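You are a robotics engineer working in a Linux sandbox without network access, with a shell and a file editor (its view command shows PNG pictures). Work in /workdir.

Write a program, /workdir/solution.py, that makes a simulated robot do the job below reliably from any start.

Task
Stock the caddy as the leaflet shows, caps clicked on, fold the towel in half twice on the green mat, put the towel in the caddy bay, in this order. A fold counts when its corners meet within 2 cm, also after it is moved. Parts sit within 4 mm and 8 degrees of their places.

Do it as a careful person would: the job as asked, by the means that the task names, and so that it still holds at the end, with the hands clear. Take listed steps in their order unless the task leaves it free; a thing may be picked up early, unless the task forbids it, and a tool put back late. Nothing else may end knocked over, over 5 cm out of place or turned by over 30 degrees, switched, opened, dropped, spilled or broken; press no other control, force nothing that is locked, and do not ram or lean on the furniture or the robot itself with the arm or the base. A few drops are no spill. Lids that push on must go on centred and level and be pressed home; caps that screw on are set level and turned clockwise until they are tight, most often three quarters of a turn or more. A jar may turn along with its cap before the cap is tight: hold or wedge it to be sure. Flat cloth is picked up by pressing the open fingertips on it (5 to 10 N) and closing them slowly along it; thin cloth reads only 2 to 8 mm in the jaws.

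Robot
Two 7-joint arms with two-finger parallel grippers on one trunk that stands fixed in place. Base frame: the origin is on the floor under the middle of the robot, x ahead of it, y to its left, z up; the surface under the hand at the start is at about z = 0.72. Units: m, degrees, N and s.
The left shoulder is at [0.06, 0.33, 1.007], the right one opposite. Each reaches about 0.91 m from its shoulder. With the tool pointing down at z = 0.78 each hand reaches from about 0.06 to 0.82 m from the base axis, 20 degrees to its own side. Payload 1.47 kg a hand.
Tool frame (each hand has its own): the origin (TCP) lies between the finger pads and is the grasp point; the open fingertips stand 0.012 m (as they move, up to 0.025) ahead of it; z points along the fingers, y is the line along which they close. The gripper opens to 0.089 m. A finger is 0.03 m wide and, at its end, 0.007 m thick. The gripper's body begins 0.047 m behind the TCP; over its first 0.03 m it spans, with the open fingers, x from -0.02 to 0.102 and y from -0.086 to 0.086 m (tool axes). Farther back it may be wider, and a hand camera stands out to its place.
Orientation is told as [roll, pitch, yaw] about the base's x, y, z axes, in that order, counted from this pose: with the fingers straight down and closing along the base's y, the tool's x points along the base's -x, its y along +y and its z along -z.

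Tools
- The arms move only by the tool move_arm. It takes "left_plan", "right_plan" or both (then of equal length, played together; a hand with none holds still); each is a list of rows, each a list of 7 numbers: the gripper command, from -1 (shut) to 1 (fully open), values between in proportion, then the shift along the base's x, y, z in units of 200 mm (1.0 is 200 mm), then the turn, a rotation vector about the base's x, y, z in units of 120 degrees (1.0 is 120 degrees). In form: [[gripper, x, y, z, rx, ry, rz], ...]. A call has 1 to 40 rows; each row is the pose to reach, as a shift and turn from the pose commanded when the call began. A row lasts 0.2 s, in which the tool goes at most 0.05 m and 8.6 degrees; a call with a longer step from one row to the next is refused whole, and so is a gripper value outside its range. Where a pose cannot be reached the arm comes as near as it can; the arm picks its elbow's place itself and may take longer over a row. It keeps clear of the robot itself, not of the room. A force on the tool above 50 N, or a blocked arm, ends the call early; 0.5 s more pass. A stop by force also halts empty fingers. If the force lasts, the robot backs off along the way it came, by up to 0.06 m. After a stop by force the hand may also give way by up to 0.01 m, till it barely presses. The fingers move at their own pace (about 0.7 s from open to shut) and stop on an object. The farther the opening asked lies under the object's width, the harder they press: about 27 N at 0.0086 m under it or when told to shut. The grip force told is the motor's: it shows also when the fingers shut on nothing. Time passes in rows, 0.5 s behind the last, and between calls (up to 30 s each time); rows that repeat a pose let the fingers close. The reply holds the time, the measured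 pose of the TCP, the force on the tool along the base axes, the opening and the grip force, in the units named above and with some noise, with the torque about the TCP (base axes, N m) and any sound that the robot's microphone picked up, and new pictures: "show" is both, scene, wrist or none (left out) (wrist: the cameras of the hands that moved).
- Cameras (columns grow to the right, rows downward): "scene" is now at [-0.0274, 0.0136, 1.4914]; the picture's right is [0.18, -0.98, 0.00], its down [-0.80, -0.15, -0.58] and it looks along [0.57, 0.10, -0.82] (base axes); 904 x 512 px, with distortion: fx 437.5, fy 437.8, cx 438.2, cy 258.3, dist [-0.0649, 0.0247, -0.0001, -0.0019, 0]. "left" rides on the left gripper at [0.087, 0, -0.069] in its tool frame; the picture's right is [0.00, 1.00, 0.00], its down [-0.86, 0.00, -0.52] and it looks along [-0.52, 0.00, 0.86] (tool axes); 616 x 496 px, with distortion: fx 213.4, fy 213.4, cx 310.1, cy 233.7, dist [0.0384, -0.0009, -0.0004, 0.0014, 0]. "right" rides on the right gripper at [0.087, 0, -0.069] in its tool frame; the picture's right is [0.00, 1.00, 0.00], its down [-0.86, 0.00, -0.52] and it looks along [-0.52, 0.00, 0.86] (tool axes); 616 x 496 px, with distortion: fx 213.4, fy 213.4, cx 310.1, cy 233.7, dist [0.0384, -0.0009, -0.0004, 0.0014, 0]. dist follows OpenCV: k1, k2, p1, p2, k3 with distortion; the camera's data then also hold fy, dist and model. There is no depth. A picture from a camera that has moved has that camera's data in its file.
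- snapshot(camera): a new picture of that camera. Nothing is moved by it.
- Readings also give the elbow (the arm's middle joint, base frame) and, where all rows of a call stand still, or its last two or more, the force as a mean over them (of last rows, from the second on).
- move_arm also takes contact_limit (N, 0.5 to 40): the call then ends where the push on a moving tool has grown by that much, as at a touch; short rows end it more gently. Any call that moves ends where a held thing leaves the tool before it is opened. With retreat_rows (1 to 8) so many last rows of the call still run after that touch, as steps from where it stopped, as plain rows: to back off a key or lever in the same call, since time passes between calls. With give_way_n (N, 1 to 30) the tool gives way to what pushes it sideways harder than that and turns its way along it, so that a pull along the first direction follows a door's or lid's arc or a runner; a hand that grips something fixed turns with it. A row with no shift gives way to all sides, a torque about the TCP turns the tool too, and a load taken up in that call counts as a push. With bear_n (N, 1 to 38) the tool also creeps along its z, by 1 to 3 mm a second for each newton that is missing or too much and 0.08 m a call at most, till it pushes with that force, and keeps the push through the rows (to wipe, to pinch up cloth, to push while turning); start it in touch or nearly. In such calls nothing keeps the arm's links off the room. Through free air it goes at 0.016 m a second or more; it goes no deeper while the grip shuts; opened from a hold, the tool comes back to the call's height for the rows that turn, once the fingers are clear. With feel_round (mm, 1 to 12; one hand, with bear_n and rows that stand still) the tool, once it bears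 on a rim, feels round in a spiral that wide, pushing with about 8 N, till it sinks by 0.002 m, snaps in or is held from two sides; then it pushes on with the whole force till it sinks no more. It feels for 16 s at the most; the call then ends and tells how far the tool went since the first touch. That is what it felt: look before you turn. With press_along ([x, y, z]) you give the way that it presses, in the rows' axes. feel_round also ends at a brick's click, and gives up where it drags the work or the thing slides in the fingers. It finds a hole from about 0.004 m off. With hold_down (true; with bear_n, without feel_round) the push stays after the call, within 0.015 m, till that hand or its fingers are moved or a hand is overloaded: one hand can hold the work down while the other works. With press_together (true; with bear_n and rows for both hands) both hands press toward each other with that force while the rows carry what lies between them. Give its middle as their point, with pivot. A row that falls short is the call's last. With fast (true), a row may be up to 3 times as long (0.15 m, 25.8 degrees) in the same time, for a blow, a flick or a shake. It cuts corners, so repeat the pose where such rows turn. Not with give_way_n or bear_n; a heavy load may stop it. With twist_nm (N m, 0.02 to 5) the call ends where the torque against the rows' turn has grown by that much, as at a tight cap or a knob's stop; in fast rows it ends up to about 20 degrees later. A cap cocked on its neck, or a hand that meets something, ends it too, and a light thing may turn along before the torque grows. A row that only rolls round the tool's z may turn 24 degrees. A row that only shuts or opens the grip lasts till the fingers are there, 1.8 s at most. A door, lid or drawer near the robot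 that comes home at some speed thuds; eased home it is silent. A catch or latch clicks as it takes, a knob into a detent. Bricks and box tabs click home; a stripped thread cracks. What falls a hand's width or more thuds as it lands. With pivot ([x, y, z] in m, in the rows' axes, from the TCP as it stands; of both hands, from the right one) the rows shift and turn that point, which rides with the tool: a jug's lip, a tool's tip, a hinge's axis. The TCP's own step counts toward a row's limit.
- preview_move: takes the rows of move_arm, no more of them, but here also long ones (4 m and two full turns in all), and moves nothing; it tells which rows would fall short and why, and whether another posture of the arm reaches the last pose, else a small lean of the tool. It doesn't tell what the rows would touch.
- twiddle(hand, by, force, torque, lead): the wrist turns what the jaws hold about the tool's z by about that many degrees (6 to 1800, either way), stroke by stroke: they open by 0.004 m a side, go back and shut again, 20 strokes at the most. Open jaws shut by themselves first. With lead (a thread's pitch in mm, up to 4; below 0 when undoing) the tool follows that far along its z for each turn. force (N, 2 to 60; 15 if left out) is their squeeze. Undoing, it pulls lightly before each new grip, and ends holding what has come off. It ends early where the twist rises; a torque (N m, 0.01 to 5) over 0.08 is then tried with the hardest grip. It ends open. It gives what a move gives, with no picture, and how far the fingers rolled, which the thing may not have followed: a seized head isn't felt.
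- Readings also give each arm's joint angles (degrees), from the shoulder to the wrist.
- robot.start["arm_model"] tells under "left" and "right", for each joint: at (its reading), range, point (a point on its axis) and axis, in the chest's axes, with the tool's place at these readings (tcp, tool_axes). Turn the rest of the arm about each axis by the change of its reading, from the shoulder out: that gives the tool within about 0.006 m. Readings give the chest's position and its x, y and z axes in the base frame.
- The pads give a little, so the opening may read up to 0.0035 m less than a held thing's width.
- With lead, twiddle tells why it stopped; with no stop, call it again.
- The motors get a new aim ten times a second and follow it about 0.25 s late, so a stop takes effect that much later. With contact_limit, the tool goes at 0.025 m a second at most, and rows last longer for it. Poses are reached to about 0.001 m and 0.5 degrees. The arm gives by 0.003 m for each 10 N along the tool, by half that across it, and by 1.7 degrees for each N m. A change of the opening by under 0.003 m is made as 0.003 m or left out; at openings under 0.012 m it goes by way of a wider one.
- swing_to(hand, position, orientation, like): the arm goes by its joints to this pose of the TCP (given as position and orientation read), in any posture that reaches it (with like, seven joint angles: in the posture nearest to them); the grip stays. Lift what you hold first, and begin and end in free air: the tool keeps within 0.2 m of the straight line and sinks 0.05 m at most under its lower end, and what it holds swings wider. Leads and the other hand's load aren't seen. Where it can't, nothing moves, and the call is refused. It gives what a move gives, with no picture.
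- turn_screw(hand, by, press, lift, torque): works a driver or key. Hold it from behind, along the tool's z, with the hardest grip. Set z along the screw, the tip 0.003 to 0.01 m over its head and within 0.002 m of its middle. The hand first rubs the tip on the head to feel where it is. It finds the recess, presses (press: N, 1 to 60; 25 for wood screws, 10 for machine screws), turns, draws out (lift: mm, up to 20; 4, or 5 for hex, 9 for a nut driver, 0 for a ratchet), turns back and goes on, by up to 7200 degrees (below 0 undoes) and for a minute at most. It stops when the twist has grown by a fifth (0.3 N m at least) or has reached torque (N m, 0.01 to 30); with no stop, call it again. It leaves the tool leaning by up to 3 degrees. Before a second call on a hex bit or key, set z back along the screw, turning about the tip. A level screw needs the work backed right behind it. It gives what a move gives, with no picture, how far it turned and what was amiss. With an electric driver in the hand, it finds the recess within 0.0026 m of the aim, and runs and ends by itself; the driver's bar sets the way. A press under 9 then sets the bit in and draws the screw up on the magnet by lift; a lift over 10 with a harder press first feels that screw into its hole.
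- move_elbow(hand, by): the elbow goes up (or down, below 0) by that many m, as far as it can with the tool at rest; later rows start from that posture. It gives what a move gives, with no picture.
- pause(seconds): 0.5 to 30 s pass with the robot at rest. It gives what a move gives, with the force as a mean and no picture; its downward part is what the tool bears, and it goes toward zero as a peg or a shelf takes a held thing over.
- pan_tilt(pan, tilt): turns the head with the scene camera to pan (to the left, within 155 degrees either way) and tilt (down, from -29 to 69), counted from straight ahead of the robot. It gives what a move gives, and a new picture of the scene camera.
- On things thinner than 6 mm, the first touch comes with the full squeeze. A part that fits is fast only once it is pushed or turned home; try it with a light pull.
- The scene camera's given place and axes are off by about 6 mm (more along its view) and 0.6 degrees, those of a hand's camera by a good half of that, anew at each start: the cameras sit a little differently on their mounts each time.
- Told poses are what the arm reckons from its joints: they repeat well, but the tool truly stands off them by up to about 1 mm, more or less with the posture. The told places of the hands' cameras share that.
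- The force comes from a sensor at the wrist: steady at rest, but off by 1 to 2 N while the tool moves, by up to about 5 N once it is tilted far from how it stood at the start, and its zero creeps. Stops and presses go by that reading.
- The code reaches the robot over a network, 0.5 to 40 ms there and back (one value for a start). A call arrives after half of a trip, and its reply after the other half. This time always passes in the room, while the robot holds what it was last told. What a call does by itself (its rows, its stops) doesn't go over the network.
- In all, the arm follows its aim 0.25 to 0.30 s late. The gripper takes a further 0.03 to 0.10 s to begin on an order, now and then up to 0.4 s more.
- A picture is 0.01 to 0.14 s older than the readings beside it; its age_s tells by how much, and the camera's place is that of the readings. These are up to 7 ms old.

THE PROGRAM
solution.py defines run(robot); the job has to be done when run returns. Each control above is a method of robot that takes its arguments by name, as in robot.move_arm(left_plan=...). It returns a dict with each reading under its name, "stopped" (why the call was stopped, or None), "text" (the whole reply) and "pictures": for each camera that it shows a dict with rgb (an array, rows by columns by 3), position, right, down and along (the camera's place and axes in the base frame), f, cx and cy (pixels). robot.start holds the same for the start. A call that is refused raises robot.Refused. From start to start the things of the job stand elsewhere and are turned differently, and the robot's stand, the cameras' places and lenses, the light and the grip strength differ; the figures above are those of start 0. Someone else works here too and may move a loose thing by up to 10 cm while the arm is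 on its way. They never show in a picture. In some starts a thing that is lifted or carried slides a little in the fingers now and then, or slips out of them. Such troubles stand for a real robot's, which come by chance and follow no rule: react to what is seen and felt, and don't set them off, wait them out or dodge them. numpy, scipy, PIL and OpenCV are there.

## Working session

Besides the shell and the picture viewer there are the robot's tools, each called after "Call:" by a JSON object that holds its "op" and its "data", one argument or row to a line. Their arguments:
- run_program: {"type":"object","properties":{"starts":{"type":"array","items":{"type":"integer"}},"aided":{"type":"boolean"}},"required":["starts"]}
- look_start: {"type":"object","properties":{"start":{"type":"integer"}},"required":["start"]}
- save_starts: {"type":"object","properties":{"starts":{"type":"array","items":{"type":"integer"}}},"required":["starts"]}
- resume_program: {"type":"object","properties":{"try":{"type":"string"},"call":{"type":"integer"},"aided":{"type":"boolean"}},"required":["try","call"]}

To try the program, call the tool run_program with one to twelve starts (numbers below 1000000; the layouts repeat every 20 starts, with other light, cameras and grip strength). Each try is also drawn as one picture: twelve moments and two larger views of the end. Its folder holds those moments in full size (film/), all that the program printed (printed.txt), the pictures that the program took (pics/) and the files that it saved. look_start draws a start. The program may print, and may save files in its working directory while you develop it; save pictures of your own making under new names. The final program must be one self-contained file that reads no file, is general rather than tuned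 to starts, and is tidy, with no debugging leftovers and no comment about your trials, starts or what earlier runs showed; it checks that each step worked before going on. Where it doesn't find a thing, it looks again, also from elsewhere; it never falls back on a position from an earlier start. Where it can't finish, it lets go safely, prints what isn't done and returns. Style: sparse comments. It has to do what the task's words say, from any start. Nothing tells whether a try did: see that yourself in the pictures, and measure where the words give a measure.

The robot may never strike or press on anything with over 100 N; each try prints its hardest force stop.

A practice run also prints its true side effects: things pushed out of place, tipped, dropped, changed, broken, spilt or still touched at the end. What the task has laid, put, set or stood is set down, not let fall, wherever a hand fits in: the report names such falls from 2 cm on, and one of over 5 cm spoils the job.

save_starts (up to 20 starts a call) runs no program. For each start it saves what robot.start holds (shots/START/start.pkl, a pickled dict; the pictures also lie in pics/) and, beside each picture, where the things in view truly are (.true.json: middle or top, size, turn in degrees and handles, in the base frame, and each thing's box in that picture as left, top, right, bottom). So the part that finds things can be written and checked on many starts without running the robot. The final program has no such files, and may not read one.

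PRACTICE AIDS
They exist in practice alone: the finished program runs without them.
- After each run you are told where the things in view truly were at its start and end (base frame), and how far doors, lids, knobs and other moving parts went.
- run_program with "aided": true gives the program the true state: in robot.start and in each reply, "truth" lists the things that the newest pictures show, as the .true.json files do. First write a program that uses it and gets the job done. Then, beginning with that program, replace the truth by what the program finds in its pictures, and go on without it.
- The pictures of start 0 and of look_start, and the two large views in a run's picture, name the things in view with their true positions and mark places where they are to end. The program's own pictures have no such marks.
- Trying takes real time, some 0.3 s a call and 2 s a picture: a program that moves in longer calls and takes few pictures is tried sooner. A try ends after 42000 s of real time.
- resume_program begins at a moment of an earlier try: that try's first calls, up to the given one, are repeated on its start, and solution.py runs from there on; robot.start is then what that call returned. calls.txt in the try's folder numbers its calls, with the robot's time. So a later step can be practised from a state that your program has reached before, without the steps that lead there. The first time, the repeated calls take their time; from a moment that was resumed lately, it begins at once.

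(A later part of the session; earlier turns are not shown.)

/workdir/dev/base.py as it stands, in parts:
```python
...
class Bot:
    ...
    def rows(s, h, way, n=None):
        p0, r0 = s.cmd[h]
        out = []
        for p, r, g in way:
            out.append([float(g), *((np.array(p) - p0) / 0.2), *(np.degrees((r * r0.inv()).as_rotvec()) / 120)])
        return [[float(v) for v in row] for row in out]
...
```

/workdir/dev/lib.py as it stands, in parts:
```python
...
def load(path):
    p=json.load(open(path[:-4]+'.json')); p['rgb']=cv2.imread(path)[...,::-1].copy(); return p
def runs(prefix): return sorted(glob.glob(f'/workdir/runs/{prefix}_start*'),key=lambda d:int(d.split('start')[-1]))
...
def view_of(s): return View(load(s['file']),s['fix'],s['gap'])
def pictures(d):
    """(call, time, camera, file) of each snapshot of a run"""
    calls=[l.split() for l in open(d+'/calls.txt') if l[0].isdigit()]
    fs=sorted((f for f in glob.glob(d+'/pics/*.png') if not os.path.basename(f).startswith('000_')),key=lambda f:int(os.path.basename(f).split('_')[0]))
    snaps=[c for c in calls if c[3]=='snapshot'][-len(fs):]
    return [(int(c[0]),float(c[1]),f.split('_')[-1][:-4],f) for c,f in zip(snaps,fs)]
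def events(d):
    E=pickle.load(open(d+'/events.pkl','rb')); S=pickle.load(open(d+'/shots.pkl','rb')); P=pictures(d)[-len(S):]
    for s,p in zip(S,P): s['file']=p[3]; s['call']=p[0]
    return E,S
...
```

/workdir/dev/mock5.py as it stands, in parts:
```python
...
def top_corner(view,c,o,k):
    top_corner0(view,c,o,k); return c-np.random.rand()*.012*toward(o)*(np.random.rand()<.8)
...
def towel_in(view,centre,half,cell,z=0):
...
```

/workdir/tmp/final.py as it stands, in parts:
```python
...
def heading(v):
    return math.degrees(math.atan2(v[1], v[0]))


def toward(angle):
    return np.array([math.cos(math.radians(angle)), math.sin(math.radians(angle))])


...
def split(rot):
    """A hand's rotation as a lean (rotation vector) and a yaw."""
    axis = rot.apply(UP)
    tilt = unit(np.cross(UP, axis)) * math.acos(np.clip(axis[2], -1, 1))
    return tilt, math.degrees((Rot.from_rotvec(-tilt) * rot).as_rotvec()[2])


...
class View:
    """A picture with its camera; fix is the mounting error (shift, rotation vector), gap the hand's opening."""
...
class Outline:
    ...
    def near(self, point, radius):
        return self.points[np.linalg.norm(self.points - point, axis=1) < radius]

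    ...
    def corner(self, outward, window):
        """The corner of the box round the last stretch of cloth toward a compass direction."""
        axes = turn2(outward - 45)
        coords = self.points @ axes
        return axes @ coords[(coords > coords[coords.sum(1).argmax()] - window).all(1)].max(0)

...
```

View /workdir/runs/059_start445/film.png

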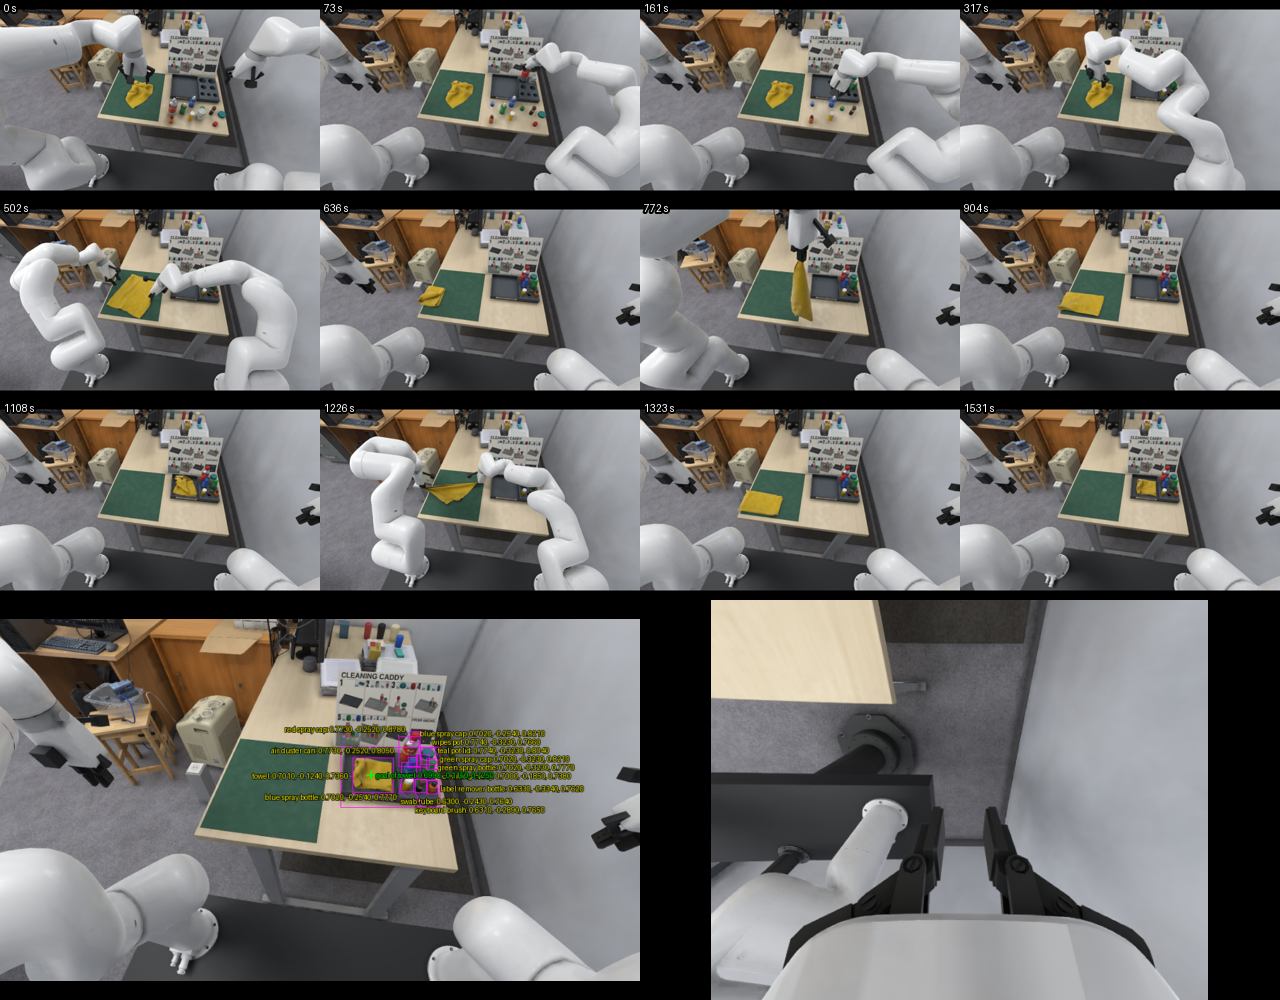

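```bash
cd /workdir/dev; cat > t93.py <<'E'
import sys,glob,json,cv2,numpy as np,os
run=sys.argv[1]; rows=[]
for spec in sys.argv[2:]:
    s,a,b=spec.split(':'); d=f'../runs/{run}_start{s}'
    T={int(l.split()[0]):float(l.split()[1]) for l in open(d+'/calls.txt') if l[0].isdigit()}
    for f in sorted(glob.glob(d+'/pics/*.png')):
        n=int(os.path.basename(f).split('_')[0]); t=T.get(n,0)
        if float(a)<=t<=float(b):
            im=cv2.imread(f)
            if 'scene' in f: im=cv2.resize(im[100:330,240:560],(416,300))
            else: im=cv2.resize(im[0:300,100:516],(416,300))
            cv2.putText(im,f'{s} {t} {os.path.basename(f)[:-4]}',(4,16),0,0.55,(0,0,255),2); rows.append(im)
while len(rows)%4: rows.append(np.zeros_like(rows[0]))
cv2.imwrite('../tmp/a.png',np.vstack([np.hstack(rows[i:i+4]) for i in range(0,len(rows),4)]))
print(len(rows))
E
python3 t93.py 059 450:620:800 451:950:1100; python3 - <<'E'
import json,glob
print(open(sorted(glob.glob('/workdir/runs/059_start451/pics/*_right.json'))[-1]).read()[:600])
E
```

```text
20
{"position": [0.5587, -0.2303, 0.8673], "right": [-0.7388, 0.6739, -0.0022], "down": [0.5767, 0.634, 0.5152], "along": [0.3486, 0.3793, -0.8571], "f": 213.4, "cx": 310.1, "cy": 233.7, "fy": 213.4, "dist": [0.0384, -0.0009, -0.0004, 0.0014, 0], "model": "radial", "age_s": 0.02}
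```

View /workdir/tmp/a.png

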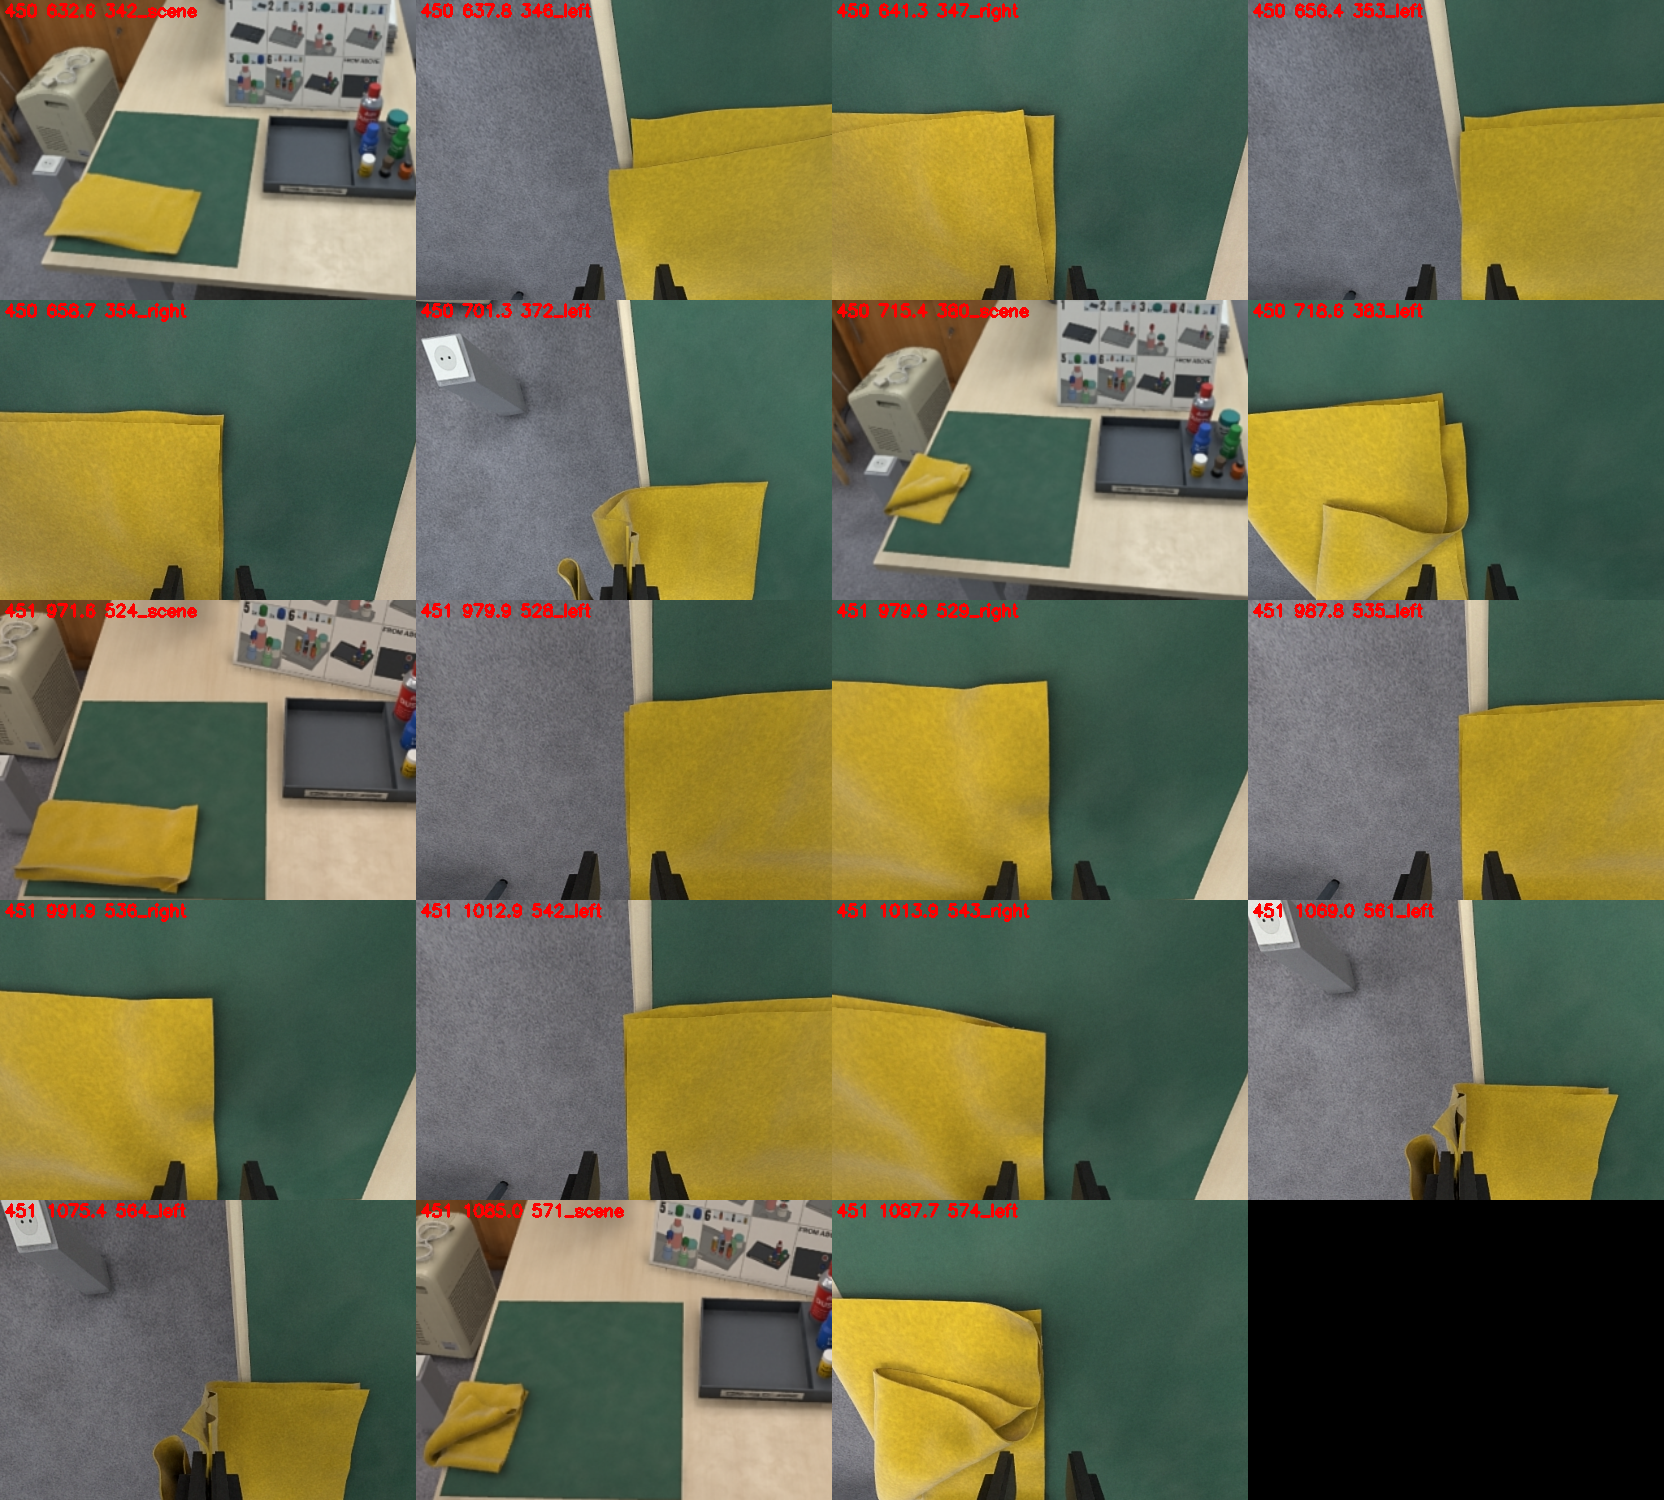

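```bash
cd /workdir/dev; cat > t94.py <<'E'
import sys,glob,json,cv2,numpy as np,os
run=sys.argv[1]; rows=[]
for spec in sys.argv[2:]:
    s,a,b=spec.split(':'); d=f'../runs/{run}_start{s}'
    fs=sorted(glob.glob(d+'/pics/*.png'))
    for f in fs[int(a):int(b) or None]:
        im=cv2.imread(f)
        if 'scene' in f: im=cv2.resize(im[100:330,240:560],(416,300))
        else: im=cv2.resize(im[0:300,100:516],(416,300))
        cv2.putText(im,f'{s} {os.path.basename(f)[:-4]}',(4,16),0,0.55,(0,0,255),2); rows.append(im)
while len(rows)%4: rows.append(np.zeros_like(rows[0]))
cv2.imwrite('../tmp/a.png',np.vstack([np.hstack(rows[i:i+4]) for i in range(0,len(rows),4)]))
print(len(rows))
E
python3 t94.py 059 450:-6:0 451:-6:0 446:-4:0 445:-4:0
```

```text
20
```

View /workdir/tmp/a.png

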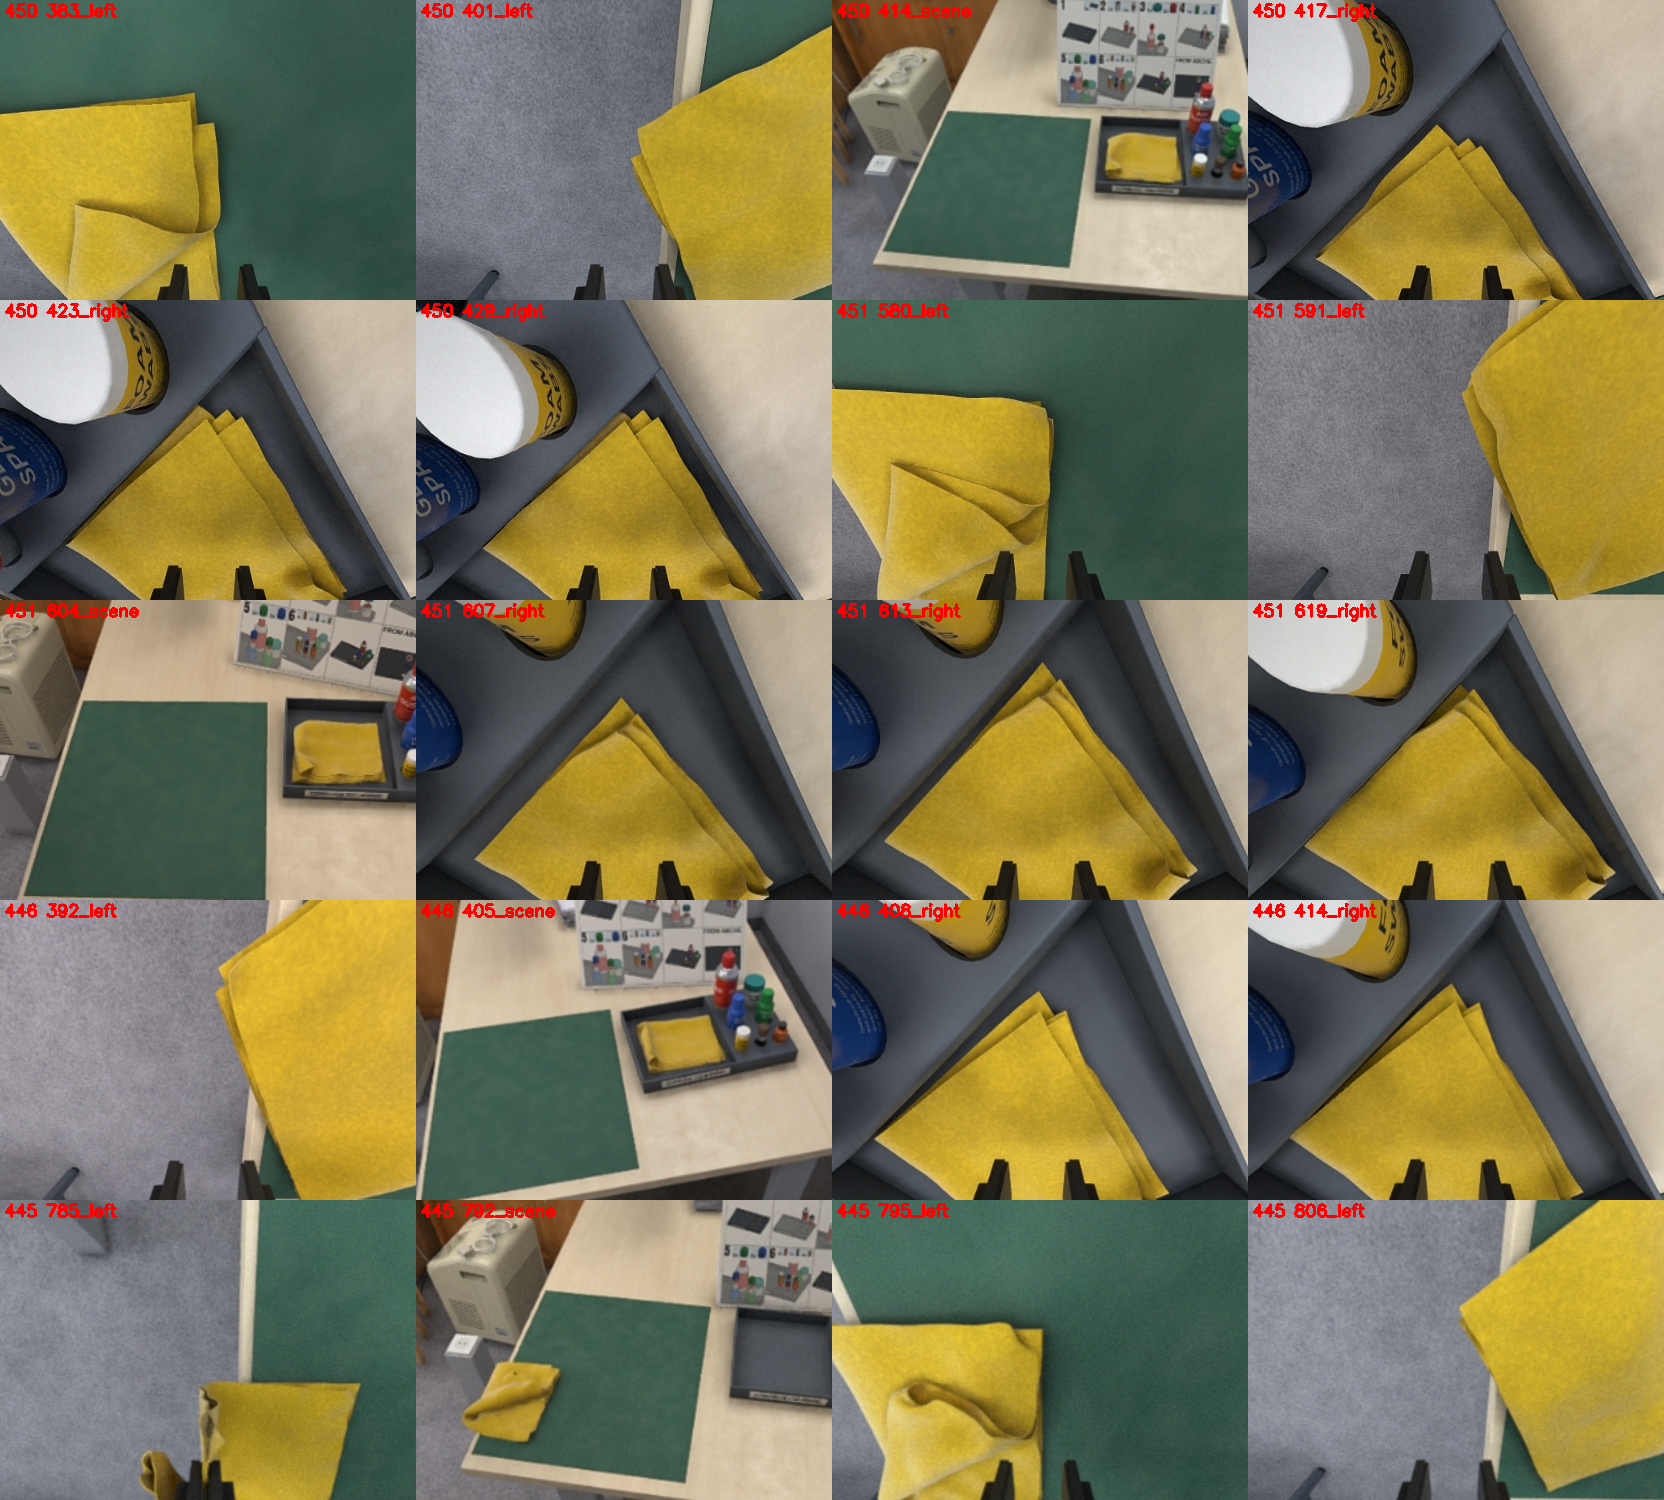

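```bash
cd /workdir/dev; for s in 440 445 451; do stat -c '%y %n' ../runs/059_start$s/pics/004_scene.png $(ls ../runs/059_start$s/pics/*.png | tail -1) ../runs/059_start$s/calls.txt; done; sed -n 1,60p lib.py | cut -c1-160; ls ../runs/059_start445/pics/*.png | xargs -n1 basename | sed 's/.png//' | tail -95 | tr '\n' ' '; python3 t94.py 059 445:-75:-63 445:-44:-32
```

```text
1970-01-01 00:00:00.000000000 +0000 ../runs/059_start440/pics/004_scene.png
1970-01-01 00:00:00.000000000 +0000 ../runs/059_start440/pics/414_right.png
1970-01-01 00:00:00.000000000 +0000 ../runs/059_start440/calls.txt
1970-01-01 00:00:00.000000000 +0000 ../runs/059_start445/pics/004_scene.png
1970-01-01 00:00:00.000000000 +0000 ../runs/059_start445/pics/806_left.png
1970-01-01 00:00:00.000000000 +0000 ../runs/059_start445/calls.txt
1970-01-01 00:00:00.000000000 +0000 ../runs/059_start451/pics/004_scene.png
1970-01-01 00:00:00.000000000 +0000 ../runs/059_start451/pics/619_right.png
1970-01-01 00:00:00.000000000 +0000 ../runs/059_start451/calls.txt
import glob,pickle,json,sys,os,time,re
for _f in sorted(glob.glob('/workdir/src/[0-8]*.py')): exec(compile(open(_f).read(),_f,'exec'))
def save(n,im): cv2.imwrite('/workdir/tmp/'+n+'.png',np.ascontiguousarray(im[...,::-1]) if im.ndim==3 else im)
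def tile(ims,cols):
    H=max(i.shape[0] for i in ims);W=max(i.shape[1] for i in ims)
    ims=[cv2.copyMakeBorder(i,0,H-i.shape[0],0,W-i.shape[1],0) for i in ims]
    while len(ims)%cols: ims.append(ims[0]*0)
    return np.vstack([np.hstack(ims[k:k+cols]) for k in range(0,len(ims),cols)])
def load(path):
    p=json.load(open(path[:-4]+'.json')); p['rgb']=cv2.imread(path)[...,::-1].copy(); return p
def runs(prefix): return sorted(glob.glob(f'/workdir/runs/{prefix}_start*'),key=lambda d:int(d.split('start')[-1]))
NAMES={'air duster can':'can','wipes pot':'pot','blue spray bottle':'blue bottle','green spray bottle':'green bottle','swab tube':'swab tube','keyboard brush':'
def shots(d):
    S=pickle.load(open(d+'/shots.pkl','rb')); P=[f for f in sorted(glob.glob(d+'/pics/*.png')) if not os.path.basename(f).startswith('000_')]
    for s,f in zip(S,P): s['file']=f; s['T']={NAMES.get(n,n):t for n,t in s['truth'].items()}
    return S
def view_of(s): return View(load(s['file']),s['fix'],s['gap'])
def pictures(d):
    """(call, time, camera, file) of each snapshot of a run"""
    calls=[l.split() for l in open(d+'/calls.txt') if l[0].isdigit()]
    fs=sorted((f for f in glob.glob(d+'/pics/*.png') if not os.path.basename(f).startswith('000_')),key=lambda f:int(os.path.basename(f).split('_')[0]))
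    snaps=[c for c in calls if c[3]=='snapshot'][-len(fs):]
    return [(int(c[0]),float(c[1]),f.split('_')[-1][:-4],f) for c,f in zip(snaps,fs)]
def events(d):
    E=pickle.load(open(d+'/events.pkl','rb')); S=pickle.load(open(d+'/shots.pkl','rb')); P=pictures(d)[-len(S):]
    for s,p in zip(S,P): s['file']=p[3]; s['call']=p[0]
    return E,S
def ortho(s,c,half,cell,z=MAT+.003,ax=0,text='',dots=True):
    v=view_of(s); c=np.array(c[:2]); g=lifted(c+level_grid((0,0),half,cell,0)[...,:2]@turn2(ax).T,z)[::-1,::-1]
    im=v.sample(v.rgb,g).copy(); t=s['truth'].get('towel')
    def px(q):
        u=(v.on_level(v.project(q),z)[:2]-c)@turn2(ax); return int((half-u[1])/cell),int((half-u[0])/cell)
    if t and dots:
        for q,col in zip(np.array(t['own_corners']),[(255,0,0),(0,0,255),(255,0,255),(0,0,0)]): cv2.circle(im,px(q),2,col,-1)
    cv2.putText(im,text,(2,12),0,.42,(255,255,255),1); ortho.px=px
    return im
217_right 228_scene 232_left 242_scene 248_left 258_scene 262_right 273_scene 278_right 303_scene 307_left 308_right 310_left 311_right 312_scene 328_scene 332_left 333_right 339_left 340_right 347_left 348_right 354_left 355_right 361_left 362_right 380_left 384_left 391_scene 394_left 400_left 403_scene 415_scene 424_left 427_left 437_scene 447_left 450_left 460_scene 464_right 474_scene 479_right 503_scene 507_left 508_right 510_left 511_right 512_scene 527_scene 531_left 532_right 538_left 539_right 545_left 546_right 552_left 553_right 560_left 561_right 578_left 581_left 589_scene 592_left 598_left 616_left 628_scene 629_scene 646_scene 652_left 661_scene 665_right 675_scene 680_left 701_scene 705_left 706_right 708_left 709_right 710_scene 725_scene 729_left 730_right 736_left 737_right 743_left 744_right 750_left 751_right 757_left 758_right 782_left 785_left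 792_scene 795_left 806_left 24
```

View /workdir/tmp/a.png

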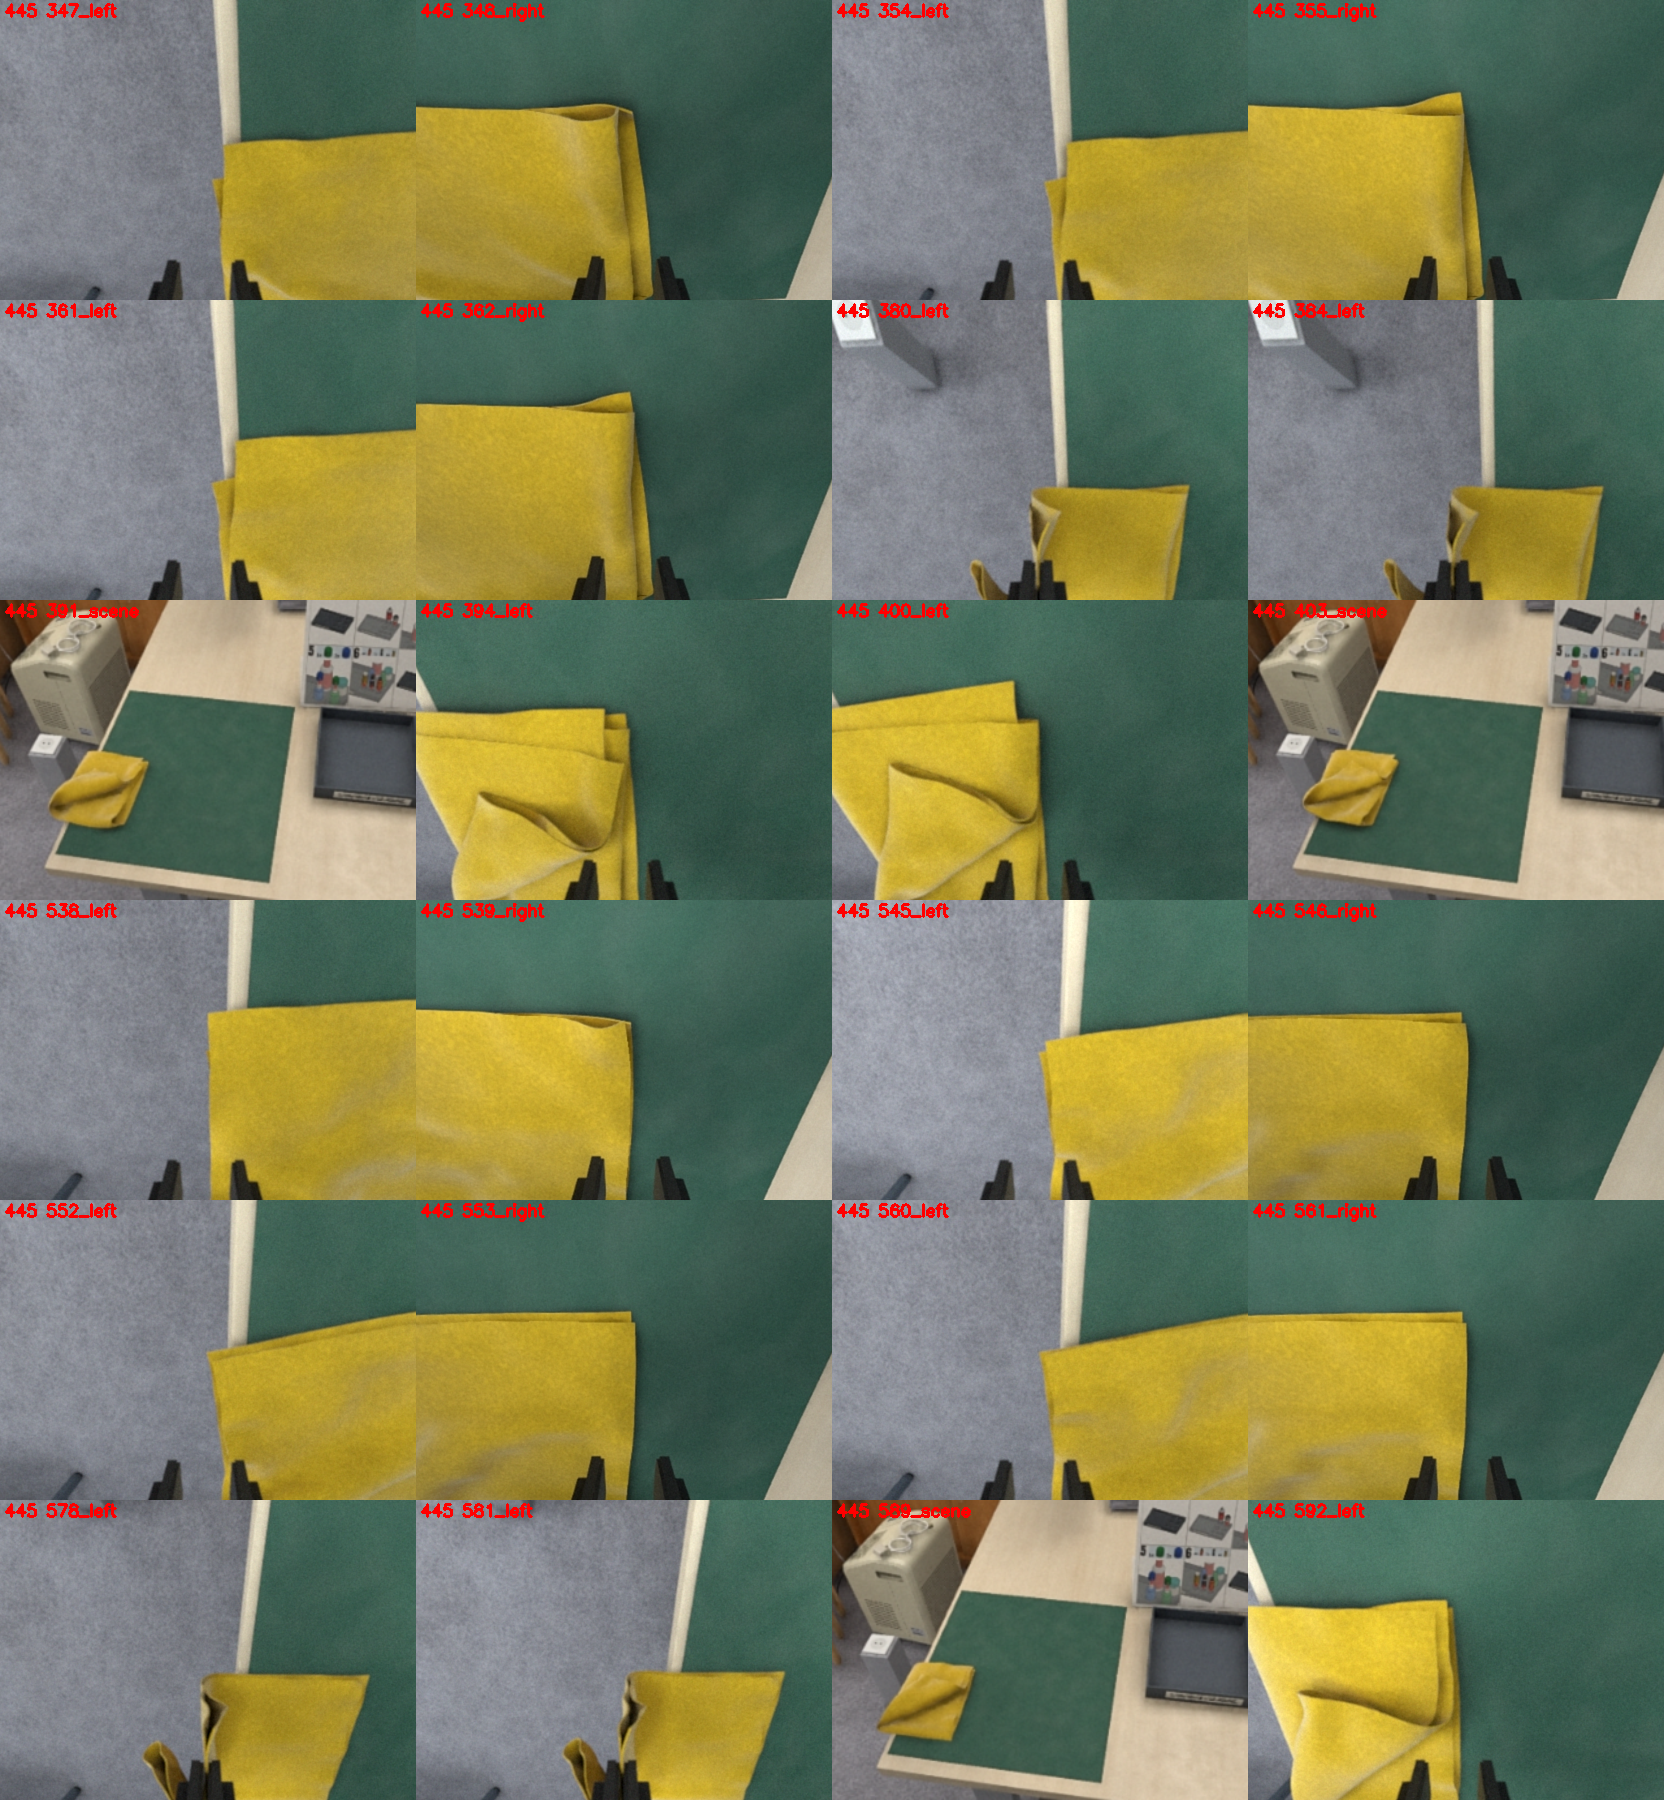

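```bash
cd /workdir/dev; cat > t95.py <<'E'
from lib import *
log=lambda *a:None
exec(open('judge.py').read().split('for k,c')[0]); END=E
def measure(v,point,outward,window,contrast):
    o=towel_in(v,point,0.07,0.001); corner=o.corner(outward,window); top=top_corner(v,corner,outward,contrast)
    P=o.near(corner,0.04); out=[]
    for a in (25,32):
        tips=[P[(P@toward(outward+s*a)).argmax()] for s in (-1,1)]
        out+=[round(1000*np.linalg.norm(tips[0]-tips[1])),round(1000*spatial.distance.pdist([*tips,top]).max())]
    return round(1000*np.linalg.norm(corner-top)),out
for d in runs('055')+runs('057')+runs('058'):
    E,S=events(d); rel=False
    for i,e in enumerate(E):
        rel|=e['tag']=='released'
        if e['tag'] in('square','bay') and E[i-1]['tag']=='sight':
            s=E[i-1]; c=e['c']
            print(d[-12:],'bay' if rel else 'mat','true2D',round(1000*spatial.distance.pdist(c[:,:2]).max()),'3D',round(1000*spatial.distance.pdist(c).max()),*measure(view_of(S[s['shot']]),s['guess'],s['outward'],.03,.5))
for k,c in END.items():
    if k==445: continue
    c=np.array(c); p=load(sorted(glob.glob(f'../runs/059_start{k}/pics/*.png'))[-1]); v=View(p,gap=.03)
    outward=heading(-np.array(p['along'])) 
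    print(k,'true2D',round(1000*spatial.distance.pdist(c[:,:2]).max()),'3D',round(1000*spatial.distance.pdist(c).max()),*measure(v,c[:,:2].mean(0),{446:-131,449:43}.get(k,-136),.03,.5))
print('mat 059')
for k in END:
    P=pictures(f'../runs/059_start{k}'); r=[]
    for call,t,cam,f in P:
        if cam=='left' and t>500:
            p=load(f); v=View(p,gap=.03); a=heading(p['along'])
            if abs(p['position'][2]-.866)<.004 and 0.05<p['position'][1]:
                q=np.array(p['position'][:2])
                try:
                    o=towel_in(v,q,.07,.001)
                    if (o.points-q).mean(0)[1]>0.01: r.append((t,measure(v,q,a+180-45,.03,.5)))
                except Exception as e: pass
    print(k,r)
E
timeout 100 python3 t95.py
```

```text
055_start360 mat true2D 11 3D 17 6 [15, 15, 15, 15]
055_start360 mat true2D 9 3D 12 0 [1, 3, 4, 5]
055_start360 bay true2D 14 3D 15 13 [11, 11, 11, 11]
055_start362 mat true2D 13 3D 16 12 [1, 11, 1, 11]
055_start364 mat true2D 34 3D 35 31 [1, 29, 1, 29]
055_start364 mat true2D 28 3D 29 12 [1, 10, 1, 10]
055_start364 mat true2D 23 3D 24 0 [3, 5, 8, 8]
055_start364 mat true2D 23 3D 24 0 [1, 6, 9, 9]
055_start364 mat true2D 26 3D 27 23 [1, 20, 1, 20]
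055_start364 mat true2D 21 3D 22 0 [7, 7, 7, 7]
055_start364 mat true2D 21 3D 22 0 [11, 11, 11, 11]
055_start364 mat true2D 21 3D 22 0 [12, 12, 12, 12]
055_start364 mat true2D 21 3D 22 0 [6, 8, 12, 12]
055_start365 mat true2D 12 3D 15 6 [8, 8, 8, 8]
055_start365 bay true2D 13 3D 16 6 [12, 12, 12, 12]
055_start370 mat true2D 7 3D 8 9 [11, 11, 11, 11]
055_start370 bay true2D 36 3D 37 43 [16, 44, 16, 44]
055_start371 mat true2D 14 3D 16 9 [3, 5, 3, 5]
055_start371 bay true2D 20 3D 20 14 [1, 9, 21, 21]
055_start377 mat true2D 9 3D 14 11 [1, 10, 1, 10]
055_start377 bay true2D 15 3D 16 19 [13, 15, 13, 15]
055_start378 mat true2D 13 3D 14 17 [12, 16, 12, 16]
055_start378 mat true2D 13 3D 14 7 [11, 11, 11, 11]
055_start378 bay true2D 38 3D 38 12 [11, 11, 25, 25]
057_start400 mat true2D 14 3D 14 7 [1, 4, 16, 16]
057_start400 bay true2D 14 3D 15 10 [1, 6, 1, 6]
057_start402 mat true2D 7 3D 16 9 [3, 7, 3, 7]
057_start402 bay true2D 21 3D 22 28 [1, 25, 1, 25]
057_start402 bay true2D 16 3D 18 19 [6, 16, 6, 16]
057_start403 mat true2D 5 3D 7 6 [1, 5, 1, 5]
057_start403 bay true2D 11 3D 13 12 [6, 10, 6, 10]
057_start405 mat true2D 8 3D 14 8 [1, 5, 4, 5]
057_start405 bay true2D 12 3D 15 13 [3, 12, 7, 12]
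057_start409 mat true2D 13 3D 13 9 [1, 7, 1, 7]
057_start409 bay true2D 19 3D 24 21 [3, 12, 41, 41]
057_start409 bay true2D 16 3D 21 16 [10, 12, 12, 12]
057_start411 mat true2D 4 3D 20 4 [10, 10, 10, 10]
057_start411 bay true2D 10 3D 13 11 [1, 10, 4, 10]
057_start414 mat true2D 9 3D 10 7 [1, 5, 1, 5]
057_start414 bay true2D 25 3D 25 20 [19, 19, 19, 19]
057_start414 bay true2D 20 3D 21 14 [16, 16, 16, 16]
057_start417 mat true2D 13 3D 13 8 [1, 6, 14, 14]
057_start417 bay true2D 19 3D 20 17 [13, 16, 13, 16]
057_start417 bay true2D 15 3D 16 15 [11, 11, 11, 11]
058_start421 mat true2D 5 3D 9 5 [5, 8, 7, 8]
058_start421 bay true2D 13 3D 15 18 [1, 13, 9, 13]
058_start421 bay true2D 14 3D 16 16 [7, 14, 7, 14]
058_start421 bay true2D 10 3D 15 12 [1, 11, 1, 11]
058_start427 mat true2D 4 3D 7 2 [3, 3, 5, 5]
058_start427 bay true2D 9 3D 9 9 [6, 8, 6, 8]
058_start428 mat true2D 8 3D 10 9 [11, 11, 11, 11]
058_start428 bay true2D 17 3D 20 15 [15, 19, 15, 19]
058_start428 bay true2D 16 3D 19 14 [15, 17, 15, 17]
058_start428 bay true2D 17 3D 20 13 [15, 17, 15, 17]
058_start432 mat true2D 18 3D 19 20 [1, 19, 4, 19]
058_start432 mat true2D 17 3D 18 16 [1, 15, 1, 15]
058_start432 mat true2D 20 3D 21 14 [3, 14, 3, 14]
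058_start433 mat true2D 5 3D 11 6 [3, 7, 3, 7]
058_start433 bay true2D 11 3D 13 15 [9, 12, 9, 12]
058_start433 bay true2D 10 3D 12 16 [9, 13, 9, 13]
058_start433 bay true2D 11 3D 13 16 [9, 13, 9, 13]
058_start434 mat true2D 4 3D 5 3 [4, 4, 4, 4]
058_start434 bay true2D 12 3D 14 13 [11, 11, 11, 11]
058_start435 mat true2D 6 3D 10 9 [7, 7, 7, 7]
058_start435 bay true2D 20 3D 21 15 [10, 11, 10, 11]
058_start435 bay true2D 13 3D 14 13 [6, 11, 6, 11]
058_start436 mat true2D 5 3D 16 5 [5, 6, 9, 9]
058_start436 bay true2D 18 3D 19 15 [20, 20, 20, 20]
058_start436 bay true2D 17 3D 18 15 [21, 21, 21, 21]
058_start436 bay true2D 13 3D 13 10 [16, 16, 16, 16]
058_start438 mat true2D 8 3D 8 6 [6, 6, 8, 8]
058_start438 bay true2D 12 3D 13 12 [1, 8, 13, 13]
058_start439 mat true2D 6 3D 6 3 [1, 2, 9, 9]
058_start439 bay true2D 10 3D 10 8 [4, 6, 4, 6]
440 true2D 13 3D 13 13 [1, 11, 1, 11]
441 true2D 9 3D 13 9 [9, 11, 9, 11]
442 true2D 13 3D 13 10 [3, 5, 13, 13]
443 true2D 8 3D 9 9 [5, 8, 5, 8]
444 true2D 13 3D 16 11 [11, 11, 11, 11]
446 true2D 17 3D 18 14 [4, 8, 21, 21]
447 true2D 13 3D 13 12 [3, 8, 12, 12]
448 true2D 10 3D 13 12 [7, 11, 7, 11]
449 true2D 13 3D 14 11 [9, 11, 9, 11]
450 true2D 21 3D 22 17 [20, 20, 20, 20]
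451 true2D 12 3D 24 14 [11, 12, 11, 12]
mat 059
440 [(633.2, (2, [7, 7, 9, 9]))]
441 [(700.9, (7, [16, 16, 16, 16]))]
442 [(631.1, (5, [4, 5, 4, 5]))]
443 [(628.6, (5, [6, 6, 6, 6]))]
444 [(612.1, (3, [3, 4, 3, 4]))]
445 [(641.3, (36, [3, 31, 9, 31])), (649.7, (20, [25, 25, 25, 25])), (1017.2, (12, [6, 11, 6, 11])), (1025.6, (11, [1, 10, 1, 10])), (1459.7, (1, [3, 5, 3, 5]))]
446 [(606.8, (7, [7, 7, 7, 7]))]
447 [(643.2, (6, [9, 10, 9, 10]))]
448 [(607.5, (6, [3, 5, 3, 5]))]
449 [(657.1, (6, [9, 9, 9, 9]))]
450 [(622.9, (17, [19, 19, 19, 19]))]
451 [(979.9, (4, [1, 4, 1, 4])), (987.8, (3, [13, 13, 13, 13]))]
```

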